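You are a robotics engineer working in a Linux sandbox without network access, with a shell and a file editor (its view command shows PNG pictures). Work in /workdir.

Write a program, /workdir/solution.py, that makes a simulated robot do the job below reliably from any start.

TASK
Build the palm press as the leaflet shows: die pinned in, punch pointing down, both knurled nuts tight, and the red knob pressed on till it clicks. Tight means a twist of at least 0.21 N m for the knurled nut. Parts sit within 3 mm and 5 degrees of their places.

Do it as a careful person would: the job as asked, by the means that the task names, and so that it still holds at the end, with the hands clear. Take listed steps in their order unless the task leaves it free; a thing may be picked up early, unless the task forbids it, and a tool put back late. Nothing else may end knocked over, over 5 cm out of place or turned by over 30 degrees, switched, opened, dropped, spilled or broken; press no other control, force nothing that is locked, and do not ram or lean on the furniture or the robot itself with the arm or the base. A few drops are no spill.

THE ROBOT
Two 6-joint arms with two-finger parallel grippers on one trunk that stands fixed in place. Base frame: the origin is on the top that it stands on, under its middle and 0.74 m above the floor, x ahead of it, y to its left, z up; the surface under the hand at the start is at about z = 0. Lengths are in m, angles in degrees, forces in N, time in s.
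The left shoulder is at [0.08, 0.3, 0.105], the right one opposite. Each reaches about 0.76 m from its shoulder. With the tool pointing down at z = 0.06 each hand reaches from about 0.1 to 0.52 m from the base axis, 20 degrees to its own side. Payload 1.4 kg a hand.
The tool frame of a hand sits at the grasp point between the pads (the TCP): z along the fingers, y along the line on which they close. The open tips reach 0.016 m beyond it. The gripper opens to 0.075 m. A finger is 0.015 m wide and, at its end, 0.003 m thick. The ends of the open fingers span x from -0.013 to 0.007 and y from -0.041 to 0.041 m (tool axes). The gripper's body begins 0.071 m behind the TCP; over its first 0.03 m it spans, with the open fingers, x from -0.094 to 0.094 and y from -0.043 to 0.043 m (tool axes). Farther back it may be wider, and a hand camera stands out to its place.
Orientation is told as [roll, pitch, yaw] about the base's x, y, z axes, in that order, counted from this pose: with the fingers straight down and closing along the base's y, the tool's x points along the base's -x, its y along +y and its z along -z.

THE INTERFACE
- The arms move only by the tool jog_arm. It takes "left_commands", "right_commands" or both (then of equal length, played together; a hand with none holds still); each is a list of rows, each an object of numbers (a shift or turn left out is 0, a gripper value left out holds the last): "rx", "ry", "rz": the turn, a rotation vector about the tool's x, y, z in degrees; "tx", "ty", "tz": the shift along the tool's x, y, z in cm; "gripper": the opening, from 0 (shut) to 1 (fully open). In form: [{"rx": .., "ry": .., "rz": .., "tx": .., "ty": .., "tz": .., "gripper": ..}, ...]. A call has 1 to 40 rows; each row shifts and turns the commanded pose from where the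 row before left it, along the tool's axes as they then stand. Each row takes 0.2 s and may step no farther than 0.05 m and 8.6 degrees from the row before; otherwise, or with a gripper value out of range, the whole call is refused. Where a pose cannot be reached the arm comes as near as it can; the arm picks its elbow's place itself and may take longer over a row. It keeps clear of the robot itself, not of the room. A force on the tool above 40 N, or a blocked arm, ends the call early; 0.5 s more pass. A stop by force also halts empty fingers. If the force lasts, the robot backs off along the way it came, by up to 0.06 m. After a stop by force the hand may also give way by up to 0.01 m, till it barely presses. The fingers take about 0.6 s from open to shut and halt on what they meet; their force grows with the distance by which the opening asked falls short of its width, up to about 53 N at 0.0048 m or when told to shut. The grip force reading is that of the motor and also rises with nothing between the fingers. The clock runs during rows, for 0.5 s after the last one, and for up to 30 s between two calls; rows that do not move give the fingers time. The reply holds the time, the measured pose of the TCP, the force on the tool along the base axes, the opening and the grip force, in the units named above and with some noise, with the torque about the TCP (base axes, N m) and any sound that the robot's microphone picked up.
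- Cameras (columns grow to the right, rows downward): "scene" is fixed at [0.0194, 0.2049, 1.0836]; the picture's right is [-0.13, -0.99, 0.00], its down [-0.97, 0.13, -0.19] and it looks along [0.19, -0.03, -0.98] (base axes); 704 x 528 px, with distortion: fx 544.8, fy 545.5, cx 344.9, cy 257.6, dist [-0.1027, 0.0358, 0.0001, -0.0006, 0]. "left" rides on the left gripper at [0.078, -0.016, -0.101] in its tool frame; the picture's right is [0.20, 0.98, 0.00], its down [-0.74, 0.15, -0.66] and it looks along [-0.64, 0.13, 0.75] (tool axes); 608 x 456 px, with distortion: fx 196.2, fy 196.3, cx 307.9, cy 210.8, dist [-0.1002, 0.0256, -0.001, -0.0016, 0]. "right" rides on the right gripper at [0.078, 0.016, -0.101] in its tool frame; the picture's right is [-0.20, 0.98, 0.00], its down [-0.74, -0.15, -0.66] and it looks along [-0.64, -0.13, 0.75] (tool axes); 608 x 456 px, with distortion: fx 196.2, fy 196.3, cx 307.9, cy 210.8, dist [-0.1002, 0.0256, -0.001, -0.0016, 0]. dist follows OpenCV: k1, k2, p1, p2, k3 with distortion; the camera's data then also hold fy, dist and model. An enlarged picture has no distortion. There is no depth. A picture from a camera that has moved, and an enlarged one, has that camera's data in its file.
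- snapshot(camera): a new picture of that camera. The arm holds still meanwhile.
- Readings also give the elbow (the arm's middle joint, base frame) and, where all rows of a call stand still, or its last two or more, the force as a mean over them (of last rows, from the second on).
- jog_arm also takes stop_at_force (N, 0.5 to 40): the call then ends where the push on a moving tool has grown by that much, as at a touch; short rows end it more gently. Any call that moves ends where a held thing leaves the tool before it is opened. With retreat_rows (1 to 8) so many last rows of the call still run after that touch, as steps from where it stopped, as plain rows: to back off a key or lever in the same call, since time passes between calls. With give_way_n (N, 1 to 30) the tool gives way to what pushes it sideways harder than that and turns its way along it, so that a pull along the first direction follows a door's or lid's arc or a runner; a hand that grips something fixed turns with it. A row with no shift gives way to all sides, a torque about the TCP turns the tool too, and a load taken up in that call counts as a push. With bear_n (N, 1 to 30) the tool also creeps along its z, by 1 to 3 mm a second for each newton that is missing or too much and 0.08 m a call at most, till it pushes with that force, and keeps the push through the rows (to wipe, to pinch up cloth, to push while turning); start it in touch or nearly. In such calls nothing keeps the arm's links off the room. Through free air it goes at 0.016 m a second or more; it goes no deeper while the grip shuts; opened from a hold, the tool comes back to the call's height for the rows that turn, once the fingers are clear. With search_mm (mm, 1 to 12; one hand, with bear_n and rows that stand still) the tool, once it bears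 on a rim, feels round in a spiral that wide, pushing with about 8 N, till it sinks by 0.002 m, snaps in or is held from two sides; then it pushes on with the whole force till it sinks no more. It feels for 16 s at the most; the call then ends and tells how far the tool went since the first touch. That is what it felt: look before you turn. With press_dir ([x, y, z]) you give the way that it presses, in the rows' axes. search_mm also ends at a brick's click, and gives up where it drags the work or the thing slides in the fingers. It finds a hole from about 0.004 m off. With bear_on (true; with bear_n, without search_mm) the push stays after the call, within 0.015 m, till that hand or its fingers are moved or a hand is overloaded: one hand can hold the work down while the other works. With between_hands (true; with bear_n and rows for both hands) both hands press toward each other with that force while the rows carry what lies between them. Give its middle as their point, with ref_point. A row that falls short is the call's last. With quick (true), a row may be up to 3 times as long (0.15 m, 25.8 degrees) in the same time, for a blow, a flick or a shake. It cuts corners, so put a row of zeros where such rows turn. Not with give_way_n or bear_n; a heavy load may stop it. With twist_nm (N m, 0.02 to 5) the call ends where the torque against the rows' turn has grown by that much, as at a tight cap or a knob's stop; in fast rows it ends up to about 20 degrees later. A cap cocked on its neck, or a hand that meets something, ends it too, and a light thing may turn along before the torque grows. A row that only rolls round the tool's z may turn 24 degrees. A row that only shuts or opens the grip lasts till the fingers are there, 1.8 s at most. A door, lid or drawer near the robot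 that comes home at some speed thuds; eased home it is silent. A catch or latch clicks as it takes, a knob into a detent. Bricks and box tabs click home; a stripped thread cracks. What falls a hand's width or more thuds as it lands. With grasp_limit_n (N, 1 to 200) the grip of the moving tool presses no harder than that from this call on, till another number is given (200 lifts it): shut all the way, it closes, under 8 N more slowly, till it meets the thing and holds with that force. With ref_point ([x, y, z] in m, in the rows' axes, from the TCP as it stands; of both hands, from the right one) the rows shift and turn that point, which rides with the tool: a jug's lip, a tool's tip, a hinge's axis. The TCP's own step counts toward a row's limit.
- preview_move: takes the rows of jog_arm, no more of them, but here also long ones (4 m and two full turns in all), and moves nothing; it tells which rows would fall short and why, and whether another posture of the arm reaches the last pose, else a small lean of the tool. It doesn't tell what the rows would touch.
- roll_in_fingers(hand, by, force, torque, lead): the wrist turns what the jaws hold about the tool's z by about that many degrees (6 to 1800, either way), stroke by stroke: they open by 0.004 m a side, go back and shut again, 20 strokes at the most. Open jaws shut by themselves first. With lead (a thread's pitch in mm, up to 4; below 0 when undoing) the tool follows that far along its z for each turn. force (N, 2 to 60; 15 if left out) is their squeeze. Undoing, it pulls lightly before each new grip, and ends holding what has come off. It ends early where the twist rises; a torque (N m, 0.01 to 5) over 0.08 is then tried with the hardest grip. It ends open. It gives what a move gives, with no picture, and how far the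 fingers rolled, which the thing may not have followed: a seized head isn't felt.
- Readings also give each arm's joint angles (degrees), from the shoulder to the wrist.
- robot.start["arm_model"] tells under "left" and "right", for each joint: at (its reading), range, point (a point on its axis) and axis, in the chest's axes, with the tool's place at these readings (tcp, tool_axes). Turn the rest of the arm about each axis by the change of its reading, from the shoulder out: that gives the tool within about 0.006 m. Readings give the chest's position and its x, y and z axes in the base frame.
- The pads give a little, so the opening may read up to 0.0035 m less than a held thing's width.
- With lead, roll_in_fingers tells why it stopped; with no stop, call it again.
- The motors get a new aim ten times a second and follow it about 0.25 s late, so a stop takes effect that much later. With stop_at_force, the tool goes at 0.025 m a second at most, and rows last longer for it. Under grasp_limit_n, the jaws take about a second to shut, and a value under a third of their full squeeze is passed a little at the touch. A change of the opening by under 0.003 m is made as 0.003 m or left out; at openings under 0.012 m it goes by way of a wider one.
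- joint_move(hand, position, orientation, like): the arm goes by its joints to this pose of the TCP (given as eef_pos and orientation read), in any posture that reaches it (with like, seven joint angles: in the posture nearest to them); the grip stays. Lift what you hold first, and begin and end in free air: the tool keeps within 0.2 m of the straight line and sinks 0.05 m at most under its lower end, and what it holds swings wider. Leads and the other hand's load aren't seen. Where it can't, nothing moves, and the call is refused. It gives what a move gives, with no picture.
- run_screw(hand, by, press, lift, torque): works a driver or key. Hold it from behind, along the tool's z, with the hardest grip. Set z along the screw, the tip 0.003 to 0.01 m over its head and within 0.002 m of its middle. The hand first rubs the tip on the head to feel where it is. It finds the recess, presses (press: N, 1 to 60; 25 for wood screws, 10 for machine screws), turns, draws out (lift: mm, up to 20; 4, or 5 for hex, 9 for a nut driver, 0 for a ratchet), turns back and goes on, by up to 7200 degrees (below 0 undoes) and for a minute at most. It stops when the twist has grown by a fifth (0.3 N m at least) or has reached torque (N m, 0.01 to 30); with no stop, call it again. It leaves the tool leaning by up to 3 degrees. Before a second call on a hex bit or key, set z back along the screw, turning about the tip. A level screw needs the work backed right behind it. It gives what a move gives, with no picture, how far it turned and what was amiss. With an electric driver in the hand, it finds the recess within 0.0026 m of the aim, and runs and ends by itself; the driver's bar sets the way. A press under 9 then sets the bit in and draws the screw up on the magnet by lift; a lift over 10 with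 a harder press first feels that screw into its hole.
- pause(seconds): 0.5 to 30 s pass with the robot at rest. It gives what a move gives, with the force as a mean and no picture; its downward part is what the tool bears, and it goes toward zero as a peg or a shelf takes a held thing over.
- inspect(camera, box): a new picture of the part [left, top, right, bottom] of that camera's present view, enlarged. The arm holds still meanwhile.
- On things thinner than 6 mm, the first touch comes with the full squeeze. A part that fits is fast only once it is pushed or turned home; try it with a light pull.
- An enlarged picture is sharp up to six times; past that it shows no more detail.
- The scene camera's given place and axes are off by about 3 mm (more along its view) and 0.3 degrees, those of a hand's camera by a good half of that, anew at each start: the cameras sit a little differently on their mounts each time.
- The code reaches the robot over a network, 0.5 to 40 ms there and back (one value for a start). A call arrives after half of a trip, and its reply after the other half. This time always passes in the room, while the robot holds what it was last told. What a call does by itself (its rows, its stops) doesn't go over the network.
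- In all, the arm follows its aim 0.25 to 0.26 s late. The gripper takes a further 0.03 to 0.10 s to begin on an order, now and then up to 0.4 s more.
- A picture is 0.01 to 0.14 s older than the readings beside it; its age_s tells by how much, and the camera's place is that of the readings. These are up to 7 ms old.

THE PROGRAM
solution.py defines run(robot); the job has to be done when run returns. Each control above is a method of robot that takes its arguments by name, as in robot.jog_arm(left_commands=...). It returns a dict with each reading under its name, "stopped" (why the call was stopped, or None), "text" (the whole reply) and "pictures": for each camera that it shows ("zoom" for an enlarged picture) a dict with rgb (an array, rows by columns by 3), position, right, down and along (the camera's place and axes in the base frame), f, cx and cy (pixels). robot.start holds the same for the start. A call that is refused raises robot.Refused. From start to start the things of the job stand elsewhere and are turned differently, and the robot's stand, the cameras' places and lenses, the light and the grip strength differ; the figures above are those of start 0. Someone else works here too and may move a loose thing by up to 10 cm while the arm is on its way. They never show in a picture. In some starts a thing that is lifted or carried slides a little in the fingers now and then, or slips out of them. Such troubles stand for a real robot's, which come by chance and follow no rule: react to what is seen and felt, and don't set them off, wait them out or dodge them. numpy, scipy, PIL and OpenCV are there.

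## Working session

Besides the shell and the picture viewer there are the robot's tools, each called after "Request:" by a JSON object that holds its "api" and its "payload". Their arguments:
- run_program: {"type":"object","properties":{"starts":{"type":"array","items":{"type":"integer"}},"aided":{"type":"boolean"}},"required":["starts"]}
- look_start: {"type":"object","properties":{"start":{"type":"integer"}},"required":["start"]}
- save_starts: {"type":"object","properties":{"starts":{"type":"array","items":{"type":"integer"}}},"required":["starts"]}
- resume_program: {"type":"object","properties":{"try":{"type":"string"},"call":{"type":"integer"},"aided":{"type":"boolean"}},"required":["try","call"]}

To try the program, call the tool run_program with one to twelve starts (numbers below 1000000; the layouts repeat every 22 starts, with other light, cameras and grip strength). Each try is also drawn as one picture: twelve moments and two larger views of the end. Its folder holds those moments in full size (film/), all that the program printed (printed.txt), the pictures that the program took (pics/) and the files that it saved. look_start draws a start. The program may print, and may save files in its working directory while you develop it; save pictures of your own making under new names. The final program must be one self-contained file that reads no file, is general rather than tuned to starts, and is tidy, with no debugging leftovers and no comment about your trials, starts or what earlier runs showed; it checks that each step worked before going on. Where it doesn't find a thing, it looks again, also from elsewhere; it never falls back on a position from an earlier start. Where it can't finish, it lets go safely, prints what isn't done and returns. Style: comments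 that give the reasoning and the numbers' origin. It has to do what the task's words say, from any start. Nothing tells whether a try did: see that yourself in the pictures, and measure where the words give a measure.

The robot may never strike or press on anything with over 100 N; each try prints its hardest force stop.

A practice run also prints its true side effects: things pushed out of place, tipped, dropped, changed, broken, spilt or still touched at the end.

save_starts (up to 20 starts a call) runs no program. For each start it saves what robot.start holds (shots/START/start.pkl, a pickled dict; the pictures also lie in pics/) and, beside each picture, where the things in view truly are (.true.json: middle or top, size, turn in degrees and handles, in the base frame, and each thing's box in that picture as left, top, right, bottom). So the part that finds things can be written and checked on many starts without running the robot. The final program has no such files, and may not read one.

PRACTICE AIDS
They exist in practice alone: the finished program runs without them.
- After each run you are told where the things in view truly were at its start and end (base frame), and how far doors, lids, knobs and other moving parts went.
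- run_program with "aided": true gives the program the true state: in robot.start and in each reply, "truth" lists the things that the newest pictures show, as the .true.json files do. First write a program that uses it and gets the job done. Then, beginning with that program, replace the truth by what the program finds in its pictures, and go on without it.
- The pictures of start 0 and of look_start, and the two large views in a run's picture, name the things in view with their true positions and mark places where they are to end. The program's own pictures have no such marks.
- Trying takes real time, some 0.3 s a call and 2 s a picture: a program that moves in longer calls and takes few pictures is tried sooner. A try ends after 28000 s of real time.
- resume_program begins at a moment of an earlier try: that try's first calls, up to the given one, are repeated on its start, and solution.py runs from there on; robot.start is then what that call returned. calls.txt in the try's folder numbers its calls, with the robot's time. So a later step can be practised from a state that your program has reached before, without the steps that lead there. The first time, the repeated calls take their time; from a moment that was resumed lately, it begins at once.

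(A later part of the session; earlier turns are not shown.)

```bash
cd /workdir; ls; ls dev dev/src; wc -l dev/src/*.py dev/*.py; cat dev/build.py
```

```text
dev
pics
runs
shots
solution.py
start0
view
dev:
__pycache__
aid.py
base.py
build.py
cal1.pkl
cal1.py
cal2.pkl
cal2.py
cal3.py
cal4.py
cal5.py
cal6.py
cal7.py
cal8.py
dims.py
dims2.py
fd.py
fd2.py
grip.py
kin.py
kin0.py
lay.py
lay2.py
lib.py
meas.py
mont.py
o_nut.py
o_plan.py
plot.py
room.py
src
stiff.py
stiff2.py
t_cal.py
t_common.py
t_seq.py
t_settle.py
t_views.py
t_x.py
vis.py
vv.py
x0.pkl

dev/src:
10_geometry.py
20_shapes.py
25_things.py
30_pictures.py
35_colours.py
40_arm.py
45_hand.py
50_table.py
60_survey.py
70_handling.py
   106 dev/src/10_geometry.py
   145 dev/src/20_shapes.py
   107 dev/src/25_things.py
   127 dev/src/30_pictures.py
   100 dev/src/35_colours.py
   136 dev/src/40_arm.py
   223 dev/src/45_hand.py
   115 dev/src/50_table.py
    56 dev/src/60_survey.py
   376 dev/src/70_handling.py
    99 dev/aid.py
    61 dev/base.py
     7 dev/build.py
    27 dev/cal1.py
    19 dev/cal2.py
    30 dev/cal3.py
    27 dev/cal4.py
    35 dev/cal5.py
    20 dev/cal6.py
     8 dev/cal7.py
    29 dev/cal8.py
    27 dev/dims.py
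    34 dev/dims2.py
    28 dev/fd.py
    30 dev/fd2.py
    19 dev/grip.py
    47 dev/kin.py
    21 dev/kin0.py
    14 dev/lay.py
     7 dev/lay2.py
  1592 dev/lib.py
     7 dev/meas.py
    14 dev/mont.py
    12 dev/o_nut.py
    13 dev/o_plan.py
     7 dev/plot.py
    13 dev/room.py
    18 dev/stiff.py
    18 dev/stiff2.py
    24 dev/t_cal.py
    25 dev/t_common.py
    40 dev/t_seq.py
    51 dev/t_settle.py
    24 dev/t_views.py
    52 dev/t_x.py
   109 dev/vis.py
    12 dev/vv.py
  4111 total
import glob,sys
src=''.join(open(f).read() for f in sorted(glob.glob('/workdir/dev/src/*.py')))
aid=open('/workdir/dev/aid.py').read()
open('/workdir/dev/lib.py','w').write(src+'\n\n'+aid)
if len(sys.argv)>1:
    extra='' if sys.argv[1]=='final' else '\n\n'+aid+'\n\n'+open(sys.argv[1]).read()
    open('/workdir/solution.py','w').write(src.rstrip('\n')+'\n'+extra)
```

```bash
cd /workdir/dev/src; cat 00*.py 10_geometry.py 20_shapes.py 2>/dev/null
```

```text
import itertools

import cv2
import numpy as np
from scipy.optimize import least_squares
from scipy.spatial import ConvexHull
from scipy.spatial.transform import Rotation

MM = 0.001
DEG = np.pi / 180
UP = np.array([0.0, 0.0, 1.0])


class Trouble(Exception):
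    """A step did not work out; the text says what was seen or felt."""


# ---------------------------------------------------------------- rigid poses

def pose(rot=np.eye(3), at=(0, 0, 0)):
    T = np.eye(4)
    T[:3, :3], T[:3, 3] = rot, at
    return T


def shift(x=0.0, y=0.0, z=0.0):
    return pose(at=(x, y, z))


def spin(angle):
    return pose(rz(angle))


def inv(T):
    return pose(T[:3, :3].T, -T[:3, :3].T @ T[:3, 3])


def apply(T, points):
    return np.asarray(points) @ T[:3, :3].T + T[:3, 3]


def turn(vector):
    return cv2.Rodrigues(np.array(vector, float))[0]


def turn_of(rot):
    return Rotation.from_matrix(rot).as_rotvec()


def rx(angle):
    return turn((angle, 0, 0))


def ry(angle):
    return turn((0, angle, 0))


def rz(angle):
    return turn((0, 0, angle))


def nudged(T, step):
    """T shifted by step[:3] and turned about its own origin by step[3:], both in world axes."""
    return pose(turn(step[3:]) @ T[:3, :3], T[:3, 3] + step[:3])


def between(A, B):
    """The step that nudges A into B."""
    return np.r_[B[:3, 3] - A[:3, 3], turn_of(B[:3, :3] @ A[:3, :3].T)]


def raised(T, height):
    return shift(z=height) @ T


def norm(vector):
    return float(np.linalg.norm(vector))


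def wrap(angle):
    return (angle + np.pi) % (2 * np.pi) - np.pi


def yaw_of(T):
    return np.arctan2(T[1, 0] - T[0, 1], T[0, 0] + T[1, 1])


def lean_of(T):
    return np.arccos(np.clip(T[2, 2], -1, 1))


FINGERS_DOWN = np.diag([-1.0, 1.0, -1.0])


def hand(at, heading, tilt):
    """A tool pose: its camera faces `heading`, and the fingers lean that way by `tilt`."""
    return pose(rz(heading) @ ry(-tilt) @ FINGERS_DOWN, at)


def heading_of(T):
    return np.arctan2(-T[0, 1], T[1, 1])


def tilt_of(T):
    return np.arctan2(-T[2, 0], -T[2, 2])


# ---------------------------------------------------------------- solids
# Every thing is a few boxes and cylinders in a frame of its own, given in mm. The same solids
# serve to draw its edges, to tell what it hides and to keep the hand clear of it.

SKIN = 0.2 * MM     # an edge lying on a solid's surface does not count as hidden by that solid


class Box:
    def __init__(self, x, y, z, paint=None, edges=True):
        self.low, self.high = np.array([x, y, z], float).T * MM
        self.paint, self.edges = paint, edges
        self.corners = np.array(list(itertools.product(*zip(self.low, self.high))))

    def outline(self, eye, step):
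        """Points and directions along the edges that border a face turned to the eye."""
        points, along = [np.zeros((0, 3))], [np.zeros((0, 3))]
        for a, b, c in ((0, 1, 2), (1, 2, 0), (2, 0, 1)):
            n = max(2, int((self.high[a] - self.low[a]) / step))
            run = self.low[a] + (np.arange(n) + 0.5) / n * (self.high[a] - self.low[a])
            faces = [((self.low[k], eye[k] < self.low[k]), (self.high[k], eye[k] > self.high[k]))
                     for k in (b, c)]
            for (at_b, sees_b), (at_c, sees_c) in itertools.product(*faces):
                if sees_b or sees_c:
                    p = np.empty((n, 3))
                    p[:, a], p[:, b], p[:, c] = run, at_b, at_c
                    points.append(p)
                    along.append(np.tile(np.eye(3)[a], (n, 1)))
        return np.vstack(points), np.vstack(along)

    def hides(self, eye, points):
        ray = points - eye
        ray[np.abs(ray) < 1e-9] = 1e-9
        a, b = (self.low + SKIN - eye) / ray, (self.high - SKIN - eye) / ray
        enter, leave = np.minimum(a, b).max(1), np.maximum(a, b).min(1)
        return (enter < leave) & (enter < 1) & (leave > 0)

    def distance(self, points):
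        out = np.maximum(self.low - points, points - self.high)
        return np.linalg.norm(np.maximum(out, 0), axis=-1) + np.minimum(out.max(-1), 0)


class Cylinder:
    """Upright, from z[0] to z[1], with bevels of 45 degrees added on at its foot and its top."""

    def __init__(self, diameter, z, paint=None, at=(0, 0), edges=True, bevels=(0, 0)):
        self.centre, self.radius, self.z = np.array(at) * MM, diameter * MM / 2, np.array(z) * MM
        self.paint, self.edges, self.bevels = paint, edges, np.array(bevels) * MM
        self.corners = np.vstack([self.rim(height, 16)[0] for height in self.z + self.bevels * [-1, 1]])

    def rim(self, height, n):
        angle = (np.arange(n) + 0.5) * 2 * np.pi / n
        out = np.c_[np.cos(angle), np.sin(angle), np.zeros(n)]
        return np.r_[self.centre, height] + self.radius * out, np.cross(UP, out), out

    def outline(self, eye, step):
        """The seen parts of both rims and the two lines where the side turns away."""
        points, along = [], []
        for height, bevel, sense in zip(self.z, self.bevels, (-1, 1)):
            p, t, out = self.rim(height, max(12, int(2 * np.pi * self.radius / step)))
            side, face = ((eye - p) * out).sum(1), (eye[2] - height) * sense
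            rims = [(p, (side > 0) | (face + side * (bevel > 0) > 0))]
            if bevel:
                rims.append((p + bevel * (sense * UP - out), (face + side > 0) | (face > bevel)))
            points += [rim[seen] for rim, seen in rims]
            along += [t[seen] for _, seen in rims]
        off = eye[:2] - self.centre
        if norm(off) > 1.05 * self.radius:
            n = max(2, int((self.z[1] - self.z[0]) / step))
            run = self.z[0] + (np.arange(n) + 0.5) / n * (self.z[1] - self.z[0])
            for side in (1, -1):
                angle = np.arctan2(off[1], off[0]) + side * np.arccos(self.radius / norm(off))
                foot = self.centre + self.radius * np.array([np.cos(angle), np.sin(angle)])
                points.append(np.c_[np.tile(foot, (n, 1)), run])
                along.append(np.tile(UP, (n, 1)))
        return np.vstack(points), np.vstack(along)

    def hides(self, eye, points):
        ray, off = points - eye, eye[:2] - self.centre
        ray[np.abs(ray) < 1e-9] = 1e-9
        a, b = (ray[:, :2] ** 2).sum(1), ray[:, :2] @ off
        square = b * b - a * (off @ off - (self.radius - SKIN) ** 2)
        root = np.sqrt(np.maximum(square, 0))
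        foot, top = (self.z[0] + SKIN - eye[2]) / ray[:, 2], (self.z[1] - SKIN - eye[2]) / ray[:, 2]
        enter = np.maximum((-b - root) / a, np.minimum(foot, top))
        leave = np.minimum((-b + root) / a, np.maximum(foot, top))
        return (square > 0) & (enter < leave) & (enter < 1) & (leave > 0)

    def distance(self, points):
        side = np.linalg.norm(points[..., :2] - self.centre, axis=-1) - self.radius
        ends = np.maximum(self.z[0] - points[..., 2], points[..., 2] - self.z[1])
        return (np.hypot(np.maximum(side, 0), np.maximum(ends, 0))
                + np.minimum(np.maximum(side, ends), 0))


class Circle(Cylinder):
    """The rim of a hole or an inlay, on a face that looks up (facing 1) or down (-1)."""

    def __init__(self, diameter, z, at=(0, 0), facing=1, paint=None):
        super().__init__(diameter, (z, z), paint, at)
        self.facing = facing

    def outline(self, eye, step):
        p, t, _ = self.rim(self.z[0], max(12, int(2 * np.pi * self.radius / step)))
        n = len(p) if (eye[2] - self.z[0]) * self.facing > 0 else 0
        return p[:n], t[:n]

    def hides(self, eye, points):
        return np.zeros(len(points), bool)

    def distance(self, points):
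        return np.ones(points.shape[:-1])


class Wedge:
    """A convex piece of the hand; it hides things, but its edges are not used."""

    def __init__(self, corners):
        self.corners, self.paint, self.edges = np.array(corners, float) * MM, None, False
        planes = np.unique(ConvexHull(self.corners).equations.round(9), axis=0)
        self.normals, self.offsets = planes[:, :3], planes[:, 3]

    def hides(self, eye, points):
        rate = (points - eye) @ self.normals.T
        rate[np.abs(rate) < 1e-9] = 1e-9
        cut = -(self.normals @ eye + self.offsets) / rate
        enter, leave = np.where(rate < 0, cut, 0).max(1), np.where(rate > 0, cut, 1).min(1)
        return enter < leave


def surface_points(solids, step=6 * MM):
    """Points spread over the solids' surfaces, for tests of clearance."""
    found = []
    for solid in solids:
        if isinstance(solid, Circle):
            continue
        points = [solid.corners]
        for triangle in solid.corners[ConvexHull(solid.corners).simplices]:
            n = int(max(norm(triangle[k] - triangle[k - 1]) for k in range(3)) / step * 2) + 1
            shares = [(i, j, n - i - j) for i in range(n + 1) for j in range(n + 1 - i)]
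            points.append(np.array(shares) / n @ triangle)
        points = np.vstack(points)
        first = np.unique(np.round(points / step), axis=0, return_index=True)[1]
        found.append(points[np.union1d(first, np.arange(len(solid.corners)))])
    return np.vstack(found)
```

```bash
cd /workdir/dev/src; cat 25_things.py 30_pictures.py 35_colours.py
```

```text
# ---------------------------------------------------------------- the things of the job
# Sizes were measured in enlarged pictures. A part's frame lies in the middle of its underside,
# as it sits in the finished press; the press's x points away from the robot.

class Kind:
    """A sort of thing.

    grips: (pinch point, closing axis, width, how far below that point the fingertips may go);
    rests: the other ways in which it can lie on the
    table, as turns from upright; alike: the turns that leave it looking and working the same.
    """

    def __init__(self, name, solids, count=1, grips=(), rests=(), alike=(), round_=False):
        self.name, self.solids, self.count, self.round = name, solids, count, round_
        self.grips = [(np.array(point) * MM, np.eye(3)[axis], width * MM, below * MM)
                      for point, axis, width, below in grips]
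        self.paint = next((solid.paint for solid in solids if solid.paint), None)
        self.corners = np.vstack([solid.corners for solid in solids])
        self.middle = (self.corners.min(0) + self.corners.max(0)) / 2
        self.radius = np.linalg.norm(self.corners - self.middle, axis=1).max()
        self.rests = [self.resting(rot) for rot in (np.eye(3), *rests)]
        self.alike = [pose(rot, self.middle - rot @ self.middle) for rot in (np.eye(3), *alike)]
        self.skin = surface_points(solids) if grips else None

    def resting(self, rot):
        """The pose on the table with this turn, its middle over the origin."""
        return pose(rot, [*-(rot @ self.middle)[:2], -(self.corners @ rot[2]).min()])


HALF_TURN, OVER, TOPPLED = rz(np.pi), ry(np.pi), ry(np.pi / 2)
POST_X, POST_Y, PIN_X, PLATE_TOP, POST_TOP, STUD_TOP = 12, 58, -26, 24, 127, 148
POSTS = [(POST_X, POST_Y), (POST_X, -POST_Y)]


def ring(name, diameter, height, rounding, paint):
    return Kind(name, [Cylinder(diameter, (rounding, height - rounding), paint), Circle(12.9, height),
                       Circle(12.9, 0, facing=-1)], count=2, round_=True,
                grips=[((0, 0, height / 2 + 1), 1, diameter, min(height / 2 - 2, 14))], rests=[TOPPLED], alike=[OVER])


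BASE = Kind("press base", [
    Box((-54.9, 54.9), (-84.9, 84.9), (2.6, PLATE_TOP), "green"), Circle(8.6, PLATE_TOP, (PIN_X, 0)),
    Box((30.6, 36.7), (-28.7, 28.7), (PLATE_TOP, 29.3)),
    *(Box((-5.6, 30.6), side, (PLATE_TOP, 29.3)) for side in ((22.8, 28.7), (-28.7, -22.8))),
    *(solid for at in POSTS for solid in (
        Cylinder(11.9, (PLATE_TOP, POST_TOP), at=at), Cylinder(7.85, (POST_TOP, 147.3), at=at),
        Circle(5.9, STUD_TOP, at)))])
BASE.rests = [np.eye(4)]
DIE = Kind("die", [
    Box((-18, 18), (-22, 22), (0, 19.7), "warm"), Box((-50, -18), (-12, 12), (0, 5.6), "warm"),
    Circle(9.2, 5.6, (-38, 0)), Circle(9.2, 0, (-38, 0), -1),
    Box((-4.2, 4.2), (-12.7, 12.7), (19.69, 19.7))],
    grips=[((-2, 0, 14.5), 1, 44, 7)], rests=[OVER, TOPPLED, rx(np.pi / 2), rx(-np.pi / 2)])
PIN = Kind("die pin", [Cylinder(16, (17, 33.75), "red", bevels=(0, 1.25)),
                       Cylinder(8, (1.3, 17), bevels=(1.3, 0))], round_=True,
           grips=[((0, 0, 27), 1, 16, 7.5)], rests=[OVER, ry(77 * DEG)])
COLLAR = ring("collar", 21.8, 20, 0.25, "warm")
SPRING = ring("spring", 20.5, 40, 1.1, "warm")
SPACER = ring("spacer", 22, 28, 0.4, "pale")
RAM = Kind("ram plate", [
    Box((-16, 16), (-75, 75), (16, 30), "pale"), Box((-4, 4), (-12.5, 12.5), (0, 16)),
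    Cylinder(19, (30, 38), "pale"), Circle(11.8, 38),
    *(Circle(13.2, z, (0, y), facing) for y in (POST_Y, -POST_Y) for z, facing in ((30, 1), (16, -1)))],
    grips=[((0, 0, 23), 0, 32, 10), ((0, 0, 19), 2, 38, 10)], rests=[TOPPLED], alike=[HALF_TURN])
CROSSHEAD = Kind("crosshead", [
    Box((-14.9, 14.9), (-74.9, 74.9), (0, 12), "green"),
    *(Circle(bore, z, (0, y), facing) for y, bore in ((POST_Y, 9.1), (0, 11), (-POST_Y, 9.1))
      for z, facing in ((12, 1), (0, -1)))],
    grips=[((0, 0, 8), 0, 30, 5.5)], rests=[TOPPLED], alike=[HALF_TURN, OVER, OVER @ HALF_TURN])
NUT = Kind("knurled nut", [
    Cylinder(29.6, (6.7, 17), "pale", bevels=(0, 1)), Circle(15.7, 18, paint="warm"), Circle(8.6, 17.4),
    Cylinder(15.7, (0, 6.7), "warm"), Circle(8.6, 0.6, facing=-1)], count=2, round_=True,
    grips=[((0, 0, 12), 1, 29, 8.5)], rests=[OVER, TOPPLED])
ROD = Kind("push rod", [Cylinder(9.85, (1, 73), bevels=(1, 0)), Cylinder(7.85, (73, 84), "warm", bevels=(0, 1))],
           round_=True, grips=[((0, 0, 60), 1, 10, 12)], rests=[TOPPLED])
KNOB = Kind("knob", [Cylinder(42, (15, 24), "red"), Cylinder(22, (0.2, 15), "red"),
                     Cylinder(30, (24, 27.5), "red", edges=False), Cylinder(14, (24, 30), "red", edges=False)],
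            round_=True, grips=[((0, 0, 19.5), 1, 42, 10)], rests=[OVER])
BLOCK = Kind("pin block", [Box((-50, 50), (-25, 25), (0, 22), "warm")], alike=[HALF_TURN])
REST = Kind("wooden rest", [Box((-42, 42), (-24, 24), (0, 24), "warm")], alike=[HALF_TURN])
LEAFLET = Kind("leaflet", [Box((0, 3), (-210, 210), (0, 297), "pale")])
LEAFLET.rests = [LEAFLET.resting(ry(27 * DEG))]
SPOOL = Kind("spool", [Cylinder(92, (86, 90), "warm"), Cylinder(92, (0, 86), edges=False)], round_=True)
ROLL = Kind("roll", [Cylinder(124, (0, 25), "warm")], round_=True)
PARTS = [DIE, PIN, COLLAR, SPRING, RAM, SPACER, CROSSHEAD, NUT, ROD, KNOB]


class Thing:
    """One thing and where it is taken to be; `built` once it sits in the press."""

    def __init__(self, kind, T, score=1.0):
        self.kind, self.T, self.score, self.built = kind, T, score, False

    @property
    def middle(self):
        return apply(self.T, self.kind.middle)

    @property
    def corners(self):
        return apply(self.T, self.kind.corners)

    def distance(self, points):
        local = apply(inv(self.T), points)
        return np.min([solid.distance(local) for solid in self.kind.solids
                       if not isinstance(solid, Circle)], axis=0)


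# ---------------------------------------------------------------- measuring in pictures

class Picture:
    """A picture, its lens, and the camera's pose T (x to the right, y down, z along the view)."""

    def __init__(self, data):
        self.rgb = data["rgb"]
        self.size = np.array(self.rgb.shape[1::-1])
        u, _, v = np.linalg.svd(np.array([data["right"], data["down"], data["along"]]).T)
        self.T = self.read = pose(u @ v, data["position"])
        self.focal = np.array([data["f"], data.get("fy", data["f"])])
        self.centre = np.array([data["cx"], data["cy"]])
        self.dist = np.array(data["dist"][:4]) if "dist" in data else np.zeros(4)
        self.smooth = cv2.GaussianBlur(self.rgb.astype(np.float32), (0, 0), 1.0)
        self.hiders = []    # (solids, pose) of whatever is known to stand in the view

    @property
    def eye(self):
        return self.T[:3, 3]

    def project(self, points):
        local = apply(inv(self.T), points)
        x, y = (local[..., k] / np.maximum(local[..., 2], 1e-3) for k in (0, 1))
        k1, k2, p1, p2 = self.dist
        r2 = np.minimum(x * x + y * y, 9.0)
        k = 1 + k1 * r2 + k2 * r2 * r2
        return np.stack([x * k + 2 * p1 * x * y + p2 * (r2 + 2 * x * x),
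                         y * k + p1 * (r2 + 2 * y * y) + 2 * p2 * x * y], -1) * self.focal + self.centre

    def rays(self, pixels):
        flat = (np.reshape(pixels, (-1, 1, 2)) - self.centre) / self.focal
        flat = cv2.undistortPoints(flat, np.eye(3), self.dist)[:, 0]
        return np.c_[flat, np.ones(len(flat))] @ self.T[:3, :3].T

    def on_level(self, pixels, z):
        """Where the pixels' rays meet the level z; far away if they never do."""
        rays = self.rays(pixels)
        return self.eye + rays * (z - self.eye[2]) / np.minimum(rays[:, 2:], -1e-3)

    def shows(self, points, border=3):
        """Which points lie inside the frame and behind nothing known."""
        pixels = self.project(points)
        shown = ((pixels > border) & (pixels < self.size - 1 - border)).all(1)
        shown &= (points - self.eye) @ self.T[:3, 2] > 0.01
        for solids, T in self.hiders:
            shown &= ~hidden(solids, T, self.eye, points)
        return shown


def hidden(solids, T, eye, points):
    back = inv(T)
    eye, points = apply(back, eye), apply(back, points)
    return np.any([solid.hides(eye, points) for solid in solids], axis=0)


def outline(solids, T, picture, spacing=4):
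    """Points every few pixels along the edges in view, their pixels and their normals there."""
    eye = apply(inv(T), picture.eye)
    drawn = [solid.outline(eye, spacing * norm(eye - solid.corners.mean(0)) / picture.focal[0])
             for solid in solids if solid.edges]
    points = apply(T, np.vstack([p for p, _ in drawn]))
    along = np.vstack([t for _, t in drawn]) @ T[:3, :3].T
    shown = picture.shows(points) & ~hidden(solids, T, picture.eye, points)
    points, along = points[shown], along[shown]
    pixels = picture.project(points)
    run = picture.project(points + 0.1 * MM * along) - pixels
    run /= np.linalg.norm(run, axis=1, keepdims=True) + 1e-12
    return points, pixels, np.c_[-run[:, 1], run[:, 0]]


def find_edges(picture, pixels, normals, reach):
    """Along each normal: how far off the likeliest change of colour lies, and how sharp it is."""
    steps = np.arange(-reach - 1, reach + 1.01, 0.5)
    across = (pixels[:, None] + steps[:, None] * normals[:, None]).astype(np.float32)
    aside = (normals[:, None, ::-1] * [1, -1]).astype(np.float32)
    colour = sum(cv2.remap(picture.smooth, across + np.float32(k) * aside, None, cv2.INTER_CUBIC,
                           borderMode=cv2.BORDER_REPLICATE) for k in (-1.5, 0, 1.5)) / 3
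    slope, steps = np.linalg.norm(colour[:, 2:] - colour[:, :-2], axis=2), steps[1:-1]
    before, here, after = slope[:, :-2], slope[:, 1:-1], slope[:, 2:]
    nearness = np.exp(-0.5 * (steps[1:-1] / (0.7 * reach)) ** 2)
    merit = np.where((here >= before) & (here > after), np.sqrt(here) * nearness, 0)
    best = np.arange(len(merit)), merit.argmax(1)
    a, b, c = before[best], here[best], after[best]
    offset = steps[1:-1][best[1]] + 0.25 * (a - c) / np.minimum(a - 2 * b + c, -1e-6)
    return offset, np.where(merit[best] > 0, b, 0)


def spread(across, up, lean, yaw):
    """The covariance of a pose from its deviations in mm and degrees."""
    return np.diag(np.r_[np.array([across, across, up]) * MM, np.array([lean, lean, yaw]) * DEG] ** 2)


def fit(solids, T, pictures, covariance, reaches=(12, 8, 5, 3, 3, 2), about=(0, 0, 0)):
    """Move the solids till their edges lie on those of the pictures.

    The search narrows through `reaches` (pixels), and the pose is held to T by `covariance`,
    which counts from the point `about` of the solids' frame. Returns the pose, the share of
    edge points that agree within a pixel, and the new covariance.
    """
    start, prior, agreement = T @ pose(at=about), np.linalg.inv(covariance), 0.0
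    now, information = start, prior
    for reach in reaches:
        rows, offsets, sharpness = [], [], []
        for picture in pictures:
            points, pixels, normals = outline(solids, now @ pose(at=-np.array(about)), picture)
            if len(points):
                pull = np.stack([((picture.project(points + 1e-5 * axis) - pixels) * normals).sum(1)
                                 for axis in np.eye(3)], axis=1) / 1e-5
                rows.append(np.c_[pull, np.cross(points - now[:3, 3], pull)])
                offset, sharp = find_edges(picture, pixels, normals, reach)
                offsets.append(offset)
                sharpness.append(sharp)
        if sum(map(len, rows)) < 10:
            return T, 0.0, covariance
        J, offset, sharp = np.vstack(rows), np.concatenate(offsets), np.concatenate(sharpness)
        step, gone = np.zeros(6), between(start, now)
        for scale in np.array([0.6, 0.4, 0.25, 0.25]) * reach:
            # Faint and stray edges count less. Neighbouring points err alike, so each one is
            # taken as good to 2 pixels only.
            weight = np.clip((sharp - 1.5) / 5, 0, 1) / (1 + ((offset - J @ step) / scale) ** 2) ** 2 / 4
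            information = (J.T * weight) @ J + prior
            step = np.linalg.solve(information, (J.T * weight) @ offset - prior @ gone)
        now = nudged(now, step)
        agreement = np.mean((np.abs(offset - J @ step) < 1) & (sharp > 3))
    return now @ pose(at=-np.array(about)), agreement, np.linalg.inv(information)


# ---------------------------------------------------------------- finding things in pictures

def ramp(value, low, high):
    return np.clip((value - low) / (high - low), 0, 1)


def table_colour(picture):
    """The table is grey, so its median colour in a wide picture gives the light's cast."""
    grid = np.mgrid[0.1:0.45:0.02, -0.5:0.5:0.02, 0:1].reshape(3, -1).T
    columns, rows = picture.project(grid[picture.shows(grid)]).astype(int).T
    return np.median(picture.smooth[rows, columns] if len(rows) > 20
                     else picture.smooth.reshape(-1, 3), axis=0)


def paints(image, grey, window):
    """For each pixel, how surely (0 to 1) it is red, warm (brass, yellow, wood), green or pale.

    Pale is what outshines the table within `window` pixels, so that sunlit patches do not count.
    """
    r, g, b = np.moveaxis(np.log(image * (grey.mean() / grey).astype(np.float32) + 12), 2, 0)
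    red = ramp(r - g, 0.35, 0.55) * ramp((r - g) - (g - b), 0.15, 0.35)
    warm = ramp(r - b, 0.25, 0.45) * ramp(g - b, 0.12, 0.25) * (1 - red)
    green = ramp(g - r, 0.12, 0.25) * ramp(g - b, -0.08, 0.0)
    g = np.ascontiguousarray(g)
    table = cv2.morphologyEx(g, cv2.MORPH_OPEN, np.ones((int(window) | 1,) * 2, np.uint8))
    pale = ramp(g - table, 0.2, 0.4) * (1 - np.maximum(np.maximum(red, warm), green))
    return {"red": red, "warm": warm, "green": green, "pale": pale}


class Clues:
    """A picture shrunk to `grain` metres a pixel at some point: its paints, and its edges by direction."""

    def __init__(self, picture, point, grain):
        self.picture = picture
        depth = (point - picture.eye) @ picture.T[:3, 2]
        self.scale = float(np.clip(depth / picture.focal[0] / grain, 0.1, 1))
        image = cv2.resize(picture.rgb, None, fx=self.scale, fy=self.scale,
                           interpolation=cv2.INTER_AREA).astype(np.float32)
        # No pale part is over 45 mm wide.
        self.paints = paints(image, picture.grey, 45 * MM / depth * picture.focal[0] * self.scale)
        light = cv2.GaussianBlur(np.log(image + 12), (0, 0), 0.7)
        dx, dy = (cv2.Sobel(light, -1, 1 - k, k) / 8 for k in (0, 1))
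        self.edges = []
        for angle in np.arange(8) * np.pi / 8:
            c, s = np.float32(np.cos(angle)), np.float32(np.sin(angle))
            across = np.linalg.norm(dx * c + dy * s, axis=2) - np.linalg.norm(dy * c - dx * s, axis=2)
            self.edges.append(ramp(across, 0.01, 0.12))

    def shrunk(self, pixels):
        return (pixels + 0.5) * self.scale - 0.5

    def stencil(self, kind, T, corner, size):
        """Masks of where each paint of the kind shows, and (under None) of the whole thing."""
        masks = {}
        for solid in kind.solids:
            shape = self.shrunk(self.picture.project(apply(T, solid.corners))) - corner
            hull = cv2.convexHull((np.clip(shape, -2000, 2000) * 16).astype(np.int32))
            for paint in {solid.paint, None}:
                cv2.fillConvexPoly(masks.setdefault(paint, np.zeros(size[::-1], np.uint8)), hull, 1, shift=4)
        return masks

    def match(self, kind, T, reach):
        """Slide the thing, as it would look at T, up to `reach` shrunk pixels each way.

        Returns the best merit (edges where it has edges, its paint inside and none round it;
        1 at most) and the shift in pixels of the picture.
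        """
        _, pixels, normals = outline(kind.solids, T, self.picture, 2 / self.scale)
        if len(pixels) < 12:
            return 0.0, np.zeros(2)
        pixels = np.round(self.shrunk(pixels)).astype(int)
        corner, size = pixels.min(0) - 4, np.ptp(pixels, axis=0) + 9

        def window(image, outside):
            move = np.float32([[1, 0, reach - corner[0]], [0, 1, reach - corner[1]]])
            return cv2.warpAffine(image, move, tuple(size + 2 * reach), flags=cv2.INTER_NEAREST,
                                  borderValue=outside)

        span = 2 * reach + 1
        edges = [window(image, 0.3) for image in self.edges]
        bins = np.round(np.arctan2(normals[:, 1], normals[:, 0]) / (np.pi / 8)).astype(int) % 8
        merit = sum(edges[k][y:y + span, x:x + span] for (x, y), k in zip(pixels - corner, bins)) / len(bins)
        masks = self.stencil(kind, T, corner, size)
        inside = masks[kind.paint]
        band = (cv2.dilate(masks[None], np.ones((7, 7), np.uint8))
                - cv2.dilate(masks[None], np.ones((3, 3), np.uint8)))
        template = (inside / max(inside.sum(), 1) - band / max(band.sum(), 1)).astype(np.float32)
        merit += cv2.matchTemplate(window(self.paints[kind.paint], 0.5), template, cv2.TM_CCORR)
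        _, best, _, at = cv2.minMaxLoc(merit)
        return best / 2, (np.array(at) - reach) / self.scale

    def slide(self, kind, T, distance):
        """The merit and pose of the thing after sliding it up to `distance` over the table."""
        middle = apply(T, kind.middle)
        depth = max((middle - self.picture.eye) @ self.picture.T[:3, 2], 0.03)
        merit, move = self.match(kind, T, int(distance / depth * self.picture.focal[0] * self.scale) + 1)
        found = self.picture.on_level(self.picture.project(middle) + move, middle[2])[0]
        return merit, pose(at=found - middle) @ T
```

```bash
cd /workdir/dev/src; cat 40_arm.py 45_hand.py
```

```text
# ---------------------------------------------------------------- the arms
# Link lengths and joint ranges are those of robot.start["arm_model"], taken to the posture with
# the upper arm upright and the fingers down. Its third joint is fixed and is left out here.

ARM_BASE = {"left": np.array([0.06, 0.3, 0.105]), "right": np.array([0.06, -0.3, 0.105])}
MIRROR = {"left": 1.0, "right": -1.0}
SHOULDER_OUT, UPPER_ARM, FOREARM, WRIST_DROP = 0.02, 0.264, np.array([0.245, 0.0, 0.06]), 0.074
WRIST_TO_TCP = np.array([0.044, 0.0, 0.1663])
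JOINT_LOW = np.array([-148, -88, 2, -88, 2, -118]) * DEG
JOINT_HIGH = np.array([173, 118, 175, 88, 178, 118]) * DEG
FULL_GAP = 0.075


def rotations(axis, angles):
    """One rotation matrix about x, y or z (axis 0, 1, 2) for each angle."""
    b, c = (axis + 1) % 3, (axis + 2) % 3
    R = np.zeros((len(angles), 3, 3))
    R[:, axis, axis] = 1
    R[:, b, b] = R[:, c, c] = np.cos(angles)
    R[:, c, b] = np.sin(angles)
    R[:, b, c] = -R[:, c, b]
    return R


def forward(side, q):
    """Tool poses, and the shoulder, elbow and two wrist points, for rows of joint angles."""
    q, s = np.atleast_2d(q), MIRROR[side]
    swing = rotations(2, -s * q[:, 0])
    pitch = np.cumsum(q[:, 1:4] - [0, np.pi / 2, np.pi / 2], axis=1)
    upper, fore, wrist = (swing @ rotations(1, pitch[:, k]) for k in range(3))
    links = [swing[:, :, 0] * SHOULDER_OUT, upper[:, :, 2] * UPPER_ARM, fore @ FOREARM,
             -wrist[:, :, 2] * WRIST_DROP]
    joints = ARM_BASE[side] + np.cumsum(np.stack(links, axis=1), axis=1)
    T = np.tile(np.eye(4), (len(q), 1, 1))
    T[:, :3, :3] = (wrist @ rotations(0, s * (q[:, 4] - np.pi / 2))
                    @ rotations(2, s * q[:, 5]) @ FINGERS_DOWN)
    T[:, :3, 3] = joints[:, 3] + T[:, :3, :3] @ WRIST_TO_TCP
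    return T, joints


def inverse(side, T):
    """Joint angles (elbow up) for tool poses; NaN where the arm is too short."""
    T, s = np.reshape(T, (-1, 4, 4)), MIRROR[side]
    wrist = T[:, :3, 3] - T[:, :3, :3] @ WRIST_TO_TCP - ARM_BASE[side]
    swing = np.arctan2(wrist[:, 1], wrist[:, 0])
    M = rotations(2, -swing) @ T[:, :3, :3] @ FINGERS_DOWN
    pitch = np.arctan2(M[:, 0, 2], M[:, 2, 2])
    sway, roll = -np.arcsin(np.clip(M[:, 1, 2], -1, 1)), np.arctan2(M[:, 1, 0], M[:, 1, 1])
    out = np.hypot(wrist[:, 0], wrist[:, 1]) - SHOULDER_OUT + WRIST_DROP * np.sin(pitch)
    up = wrist[:, 2] + WRIST_DROP * np.cos(pitch)
    span = np.hypot(out, up)
    cosine = (UPPER_ARM ** 2 + span ** 2 - FOREARM @ FOREARM) / (2 * UPPER_ARM * span)
    upper = np.arctan2(out, up) - np.arccos(np.where(np.abs(cosine) <= 1, cosine, np.nan))
    fore = (np.arctan2(FOREARM[2], FOREARM[0])
            - np.arctan2(up - UPPER_ARM * np.cos(upper), out - UPPER_ARM * np.sin(upper)))
    return np.c_[-s * swing, upper, fore - upper + np.pi / 2, pitch - fore + np.pi / 2,
                 s * sway + np.pi / 2, s * roll]


def joint_room(q):
    """How far the joint nearest to its end is from it; below zero out of reach."""
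    return np.nan_to_num(np.minimum(q - JOINT_LOW, JOINT_HIGH - q).min(-1), nan=-1.0)


def read_pose(reply, side):
    rot = Rotation.from_euler("xyz", reply[side + "_orientation"], degrees=True).as_matrix()
    return pose(rot @ FINGERS_DOWN, reply[side + "_eef_pos"])


class ArmError:
    """Where the hand truly is for given readings, learnt anew from pictures of the press.

    Terms: a zero error for each joint, sag of the four joints that carry weight, a shift and a
    lean of the arm's foot, and the seat of the camera on the hand.
    """

    # What to expect before any picture: the wrist carries most of the "2 to 6 degrees", and the
    # camera's seat is off by "a good half" of 3 mm and 0.3 degrees.
    SPREAD = np.r_[np.array([1.0, 1.0, 1.0, 3.0, 3.0, 3.0]) * DEG,
                   np.array([0.75, 1.2, 4.5, 4.5]) * DEG,
                   np.array([15.0, 15.0, 6.0]) * MM, np.array([0.5, 1.0]) * DEG,
                   np.full(3, 1.5 * MM), np.full(3, 0.2 * DEG)]

    def __init__(self, side, mount):
        self.side, self.mount = side, mount
        self.terms = np.zeros(len(self.SPREAD))
        self.sightings = []

    def tool(self, q, terms=None):
        x = self.terms if terms is None else terms
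        q = np.atleast_2d(q)
        T, joints = forward(self.side, q)
        # Sag follows the lever of the hand's weight, which acts about 0.07 m beyond the wrist.
        lever = (joints[:, 3] + 0.07 * T[:, :3, 2])[:, None] - joints
        swing = -MIRROR[self.side] * q[:, :1]
        ahead = lever[..., 0] * np.cos(swing) + lever[..., 1] * np.sin(swing)
        aside = lever[:, 3:, 1] * np.cos(swing) - lever[:, 3:, 0] * np.sin(swing)
        bent = q + x[:6]
        bent[:, 1:5] += x[6:10] * np.c_[ahead[:, :3], -MIRROR[self.side] * aside]
        foot = ARM_BASE[self.side]
        stand = pose(turn((x[13], x[14], 0)), foot + x[10:13]) @ pose(at=-foot)
        return stand @ forward(self.side, bent)[0]

    def seat(self, terms=None):
        """The camera's pose in the tool's frame."""
        return nudged(self.mount, (self.terms if terms is None else terms)[15:])

    def joints(self, T):
        """The readings at which the tool truly has the poses T."""
        T = np.reshape(T, (-1, 4, 4))
        aim = T
        for _ in range(4):
            q = inverse(self.side, aim)
            aim = aim @ np.linalg.inv(self.tool(np.nan_to_num(q))) @ T
        return inverse(self.side, aim)

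    def learn(self, q, camera, covariance):
        """Add one sighting (the camera's true pose at readings q) and fit all terms again."""
        slack = np.diag(np.r_[np.full(3, 0.3 * MM), np.full(3, 0.08 * DEG)] ** 2)
        weight = np.linalg.cholesky(np.linalg.inv(covariance + slack)).T
        self.sightings.append((q, camera, weight))
        Q, C, W = (np.array(column) for column in zip(*self.sightings[-40:]))

        def misfit(scaled):
            x = scaled * self.SPREAD
            P = self.tool(Q, x) @ self.seat(x)
            off = np.c_[P[:, :3, 3] - C[:, :3, 3],
                        turn_of(P[:, :3, :3] @ C[:, :3, :3].transpose(0, 2, 1))]
            off = np.einsum("nij,nj->ni", W, off)
            # A sighting that is many deviations out is a misfit and counts less.
            damp = (1 + (off ** 2).sum(1, keepdims=True) / 30) ** -0.25
            return np.r_[(off * damp).ravel(), scaled]

        self.terms = least_squares(misfit, self.terms / self.SPREAD, max_nfev=8).x * self.SPREAD



# ---------------------------------------------------------------- the hand's shape (tool frame)
# From the robot's description, with the wedge of the fingers measured in pictures of the hand.

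TIP_DEPTH = 16 * MM


def finger(sign):
    """One finger, in two convex pieces, with its pad in the plane y = 0."""
    def piece(*profile):
        return Wedge([(x, sign * y, z) for x, z in profile
                      for y in (0, np.interp(z, (-48, 0, 16), (26, 8, 3)))])
    return [piece((7, 16), (-7, 16), (-46, -30), (-62, -48), (-62, -64), (7, -64), (7, -48)),
            piece((-46, -30), (-96, -52), (-96, -64), (-46, -64), (-46, -48))]


FINGERS = {sign: finger(sign) for sign in (1, -1)}
FINGER_SKIN = {sign: surface_points(pieces) for sign, pieces in FINGERS.items()}
HAND_BODY = [Box((-96, 8), (-43, 43), (-88, -64)), Box((-96, -70), (-15, 15), (-110, -88)),
             Cylinder(58, (-140, -88), at=(-44, 0))]


def camera_mount(side):
    y = -16 * MIRROR[side]
    return [Box((63, 96), (y - 14, y + 14), (-122, -88)),
            Wedge([(x, middle + dy, z + dz) for x, middle, z in ((-15, 0, -120), (78, y, -110))
                   for dy in (-5, 5) for dz in (-5, 5)])]


BODY_SKIN = {side: surface_points(HAND_BODY + camera_mount(side), 7 * MM) for side in MIRROR}
LINK_RADIUS = 0.045


def hand_skin(side, gap):
    return np.vstack([FINGER_SKIN[sign] + [0, sign * gap / 2, 0] for sign in FINGERS]
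                     + [BODY_SKIN[side]])


def link_points(joints):
    """Centres of the balls that stand for the upper arm, the forearm and the wrist."""
    share = np.linspace(0, 1, 7)[:, None]
    return np.concatenate([joints[:, k, None] + share * (joints[:, k + 1] - joints[:, k])[:, None]
                           for k in range(3)], axis=1)


# ---------------------------------------------------------------- cameras and arms

class Camera:
    def __init__(self, robot, name):
        self.robot, self.name = robot, name
        self.lens = Picture(robot.start["pictures"][name])
        self.grey = table_colour(self.lens)

    def place(self, picture):
        """Give the picture the best known pose of the camera."""
        picture.grey = self.grey
        return picture

    def view(self):
        """The camera's whole field as it is now, without taking a picture."""
        return self.place(self.lens)

    def snapshot(self):
        return self.place(Picture(self.robot.snapshot(camera=self.name)["pictures"][self.name]))

    def enlarge(self, low, high):
        """The part of the field between two pixels, but enlarged no more than the sharp six times."""
        size = self.lens.size
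        half = np.minimum(np.maximum((high - low) / 2, size / 12), size / 2)
        middle = np.clip((low + high) / 2, half, size - half)
        box = [int(v) for v in np.r_[middle - half, middle + half]]
        return self.place(Picture(self.robot.inspect(camera=self.name, box=box)["pictures"]["zoom"]))

    def look(self, points, border=8):
        """An enlarged picture of these points and `border` pixels round them."""
        pixels = np.clip(self.view().project(points), 0, self.lens.size)
        return self.enlarge(pixels.min(0) - border, pixels.max(0) + border)


class Arm(Camera):
    """One arm with its hand and camera. Poses here are true poses, not readings."""

    def __init__(self, robot, side):
        super().__init__(robot, side)
        self.side, self.gap, self.held, self.grip = side, FULL_GAP, None, None
        self.take_readings(robot.start)
        self.command = read_pose(robot.start, side)
        self.error = ArmError(side, inv(self.command) @ self.lens.read)
        self.fix = np.eye(4)    # what the last picture showed beyond self.error, good near here
        # Friction: a joint moves only once its command leads it by bias +- slack. These are
        # first guesses; both are learnt from each free move.
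        self.bias, self.slack = np.zeros(6), np.array([0.3, 0.55, 0.45, 0.6, 0.45, 0.4]) * DEG

    def take_readings(self, reply):
        self.reply = reply
        self.q = inverse(self.side, read_pose(reply, self.side))[0]
        self.opening = reply[self.side + "_finger_gap"]

    @property
    def pose(self):
        return self.fix @ self.error.tool(self.q)[0]

    @property
    def lead(self):
        return inverse(self.side, self.command)[0] - self.q

    @property
    def push(self):
        """How far below the hand it is commanded, less its sag; the arm gives about 0.85 N a mm."""
        unloaded = forward(self.side, self.q + self.bias)[0][0]
        return unloaded[2, 3] - self.command[2, 3]

    def joints(self, T):
        return self.error.joints(inv(self.fix) @ T)

    def place(self, picture):
        tool = self.pose
        picture.T, picture.grey = tool @ self.error.seat(), self.grey
        picture.hiders = [(HAND_BODY, tool)] + [
            (pieces, tool @ shift(y=sign * (self.opening / 2 - MM))) for sign, pieces in FINGERS.items()]
        return picture

    def send(self, aims, gaps=None, **options):
        """Command these joint angles, one row each. Returns why the robot stopped, if it did."""
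        rows, now = [], self.command
        for k, T in enumerate(forward(self.side, aims)[0]):
            step = inv(now) @ T
            pieces = int(max(norm(step[:3, 3]) / 0.048, norm(turn_of(step[:3, :3])) / (8.4 * DEG))) + 1
            for piece in range(pieces):
                goal = nudged(now, between(now, T) / (pieces - piece))
                step, now = inv(now) @ goal, goal
                numbers = np.r_[step[:3, 3] * 100, turn_of(step[:3, :3]) / DEG]
                row = dict(zip(("tx", "ty", "tz", "rx", "ry", "rz"), map(float, numbers)))
                if gaps is not None:
                    self.gap = float(np.clip(gaps[k], 0, FULL_GAP))
                    row["gripper"] = self.gap / FULL_GAP
                rows.append((row, goal))
        for first in range(0, len(rows), 40):
            batch = rows[first:first + 40]
            self.take_readings(self.robot.jog_arm(
                **{self.side + "_commands": [row for row, _ in batch]}, **options))
            self.command = batch[-1][1]
            why = self.reply["stopped"] or ("out of reach" if "out of reach" in self.reply["text"] else None)
            if why:
                self.command = read_pose(self.reply, self.side)
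                return why
        return None

    def with_lead(self, path, free=True):
        """Commands that take the joints along `path` in spite of their friction."""
        q, lead, aims = self.q, self.lead, []
        for goal in path:
            way = np.where(np.abs(goal - q) > 0.04 * DEG, goal - q, 0)
            sense, beyond = np.sign(way), (lead - self.bias) * np.sign(way)
            # A joint that already pushes the right way keeps its lead, so that errors add up
            # till it moves. One that turns back takes up most of its slack, but not all.
            pushing = (beyond > 0.6 * self.slack) & ((np.abs(way) < 1.5 * DEG) | (not free))
            taken_up = np.where(np.abs(way) < 0.5 * DEG, 0.6, 0.85) * self.slack
            lead = np.where((sense == 0) | pushing, lead, self.bias + sense * taken_up)
            q = q + way
            aims.append(q + lead)
        return np.array(aims)

    def follow(self, path, gaps=None, free=True):
        """Move through rows of joint angles; `free` says that the hand touches nothing."""
        path = np.atleast_2d(path)
        if joint_room(path).min() < 0:
            raise Trouble(f"the {self.side} arm cannot reach there")
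        before = np.vstack([self.q, path])[max(0, len(path) - 3)]
        # The arm needs two still rows more than a call gives it to come fully to rest.
        rows = [*range(len(path)), -1, -1]
        why = self.send(self.with_lead(path, free)[rows], None if gaps is None else gaps[rows])
        if why:
            raise Trouble(f"the {self.side} arm stopped: {why}")
        if free:
            moved = np.abs(self.q - before) > 0.25 * DEG
            sense = np.sign(self.q - before)
            surprise = np.where(moved, self.lead - self.bias - sense * self.slack, 0)
            surprise = np.clip(surprise, -DEG, DEG)
            self.bias += 0.4 * surprise
            self.slack = np.clip(self.slack + 0.1 * sense * surprise, 0.1 * DEG, 1.5 * DEG)

    def line(self, T, step=12 * MM, gap=None, free=True):
        """Move the tool straight to T."""
        start = self.pose
        way = between(start, T)
        n = int(max(norm(way[:3]) / step, norm(way[3:]) / (5 * DEG))) + 1
        path = self.joints([nudged(start, way * (k + 1) / n) for k in range(n)])
        self.follow(path, None if gap is None else np.full(n, gap), free)

    def settle(self, T, within, points=((0, 0, 0),), tries=8):
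        """Nudge the joints till these points of the tool lie within so much of their places.

        Friction leaves each nudge about 0.6 mm off at random, but the arm stays where it stops.
        """
        for _ in range(tries):
            off = apply(self.pose, points) - apply(T, points)
            if np.linalg.norm(off * [1, 1, 0.6], axis=1).max() < within:
                return
            self.follow(self.joints(T))

    def set_gap(self, gap, speed=10 * MM):
        """Move the fingers by at most `speed` a row, with the arm still."""
        n = int(abs(gap - self.opening) / speed) + 1
        gaps = np.r_[np.linspace(self.opening, gap, n + 1)[1:], gap]
        self.send(np.tile(inverse(self.side, self.command), (n + 1, 1)), gaps)

    def go_slack(self):
        """Command the pose that the hand has: it stops pushing, and the command is known again."""
        self.command = read_pose(self.reply, self.side)
        self.take_readings(self.robot.joint_move(
            hand=self.side, position=self.reply[self.side + "_eef_pos"],
            orientation=self.reply[self.side + "_orientation"],
            like=self.reply[self.side + "_joint angles"]))

    def feel_for_hole(self):
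        """With the held part on a rim: the robot's spiral search, pressing straight down."""
        self.go_slack()
        self.take_readings(self.robot.jog_arm(
            **{self.side + "_commands": [{}] * 3}, bear_n=8, search_mm=4,
            press_dir=[float(v) for v in -self.pose[2, :3]]))
        self.go_slack()
```

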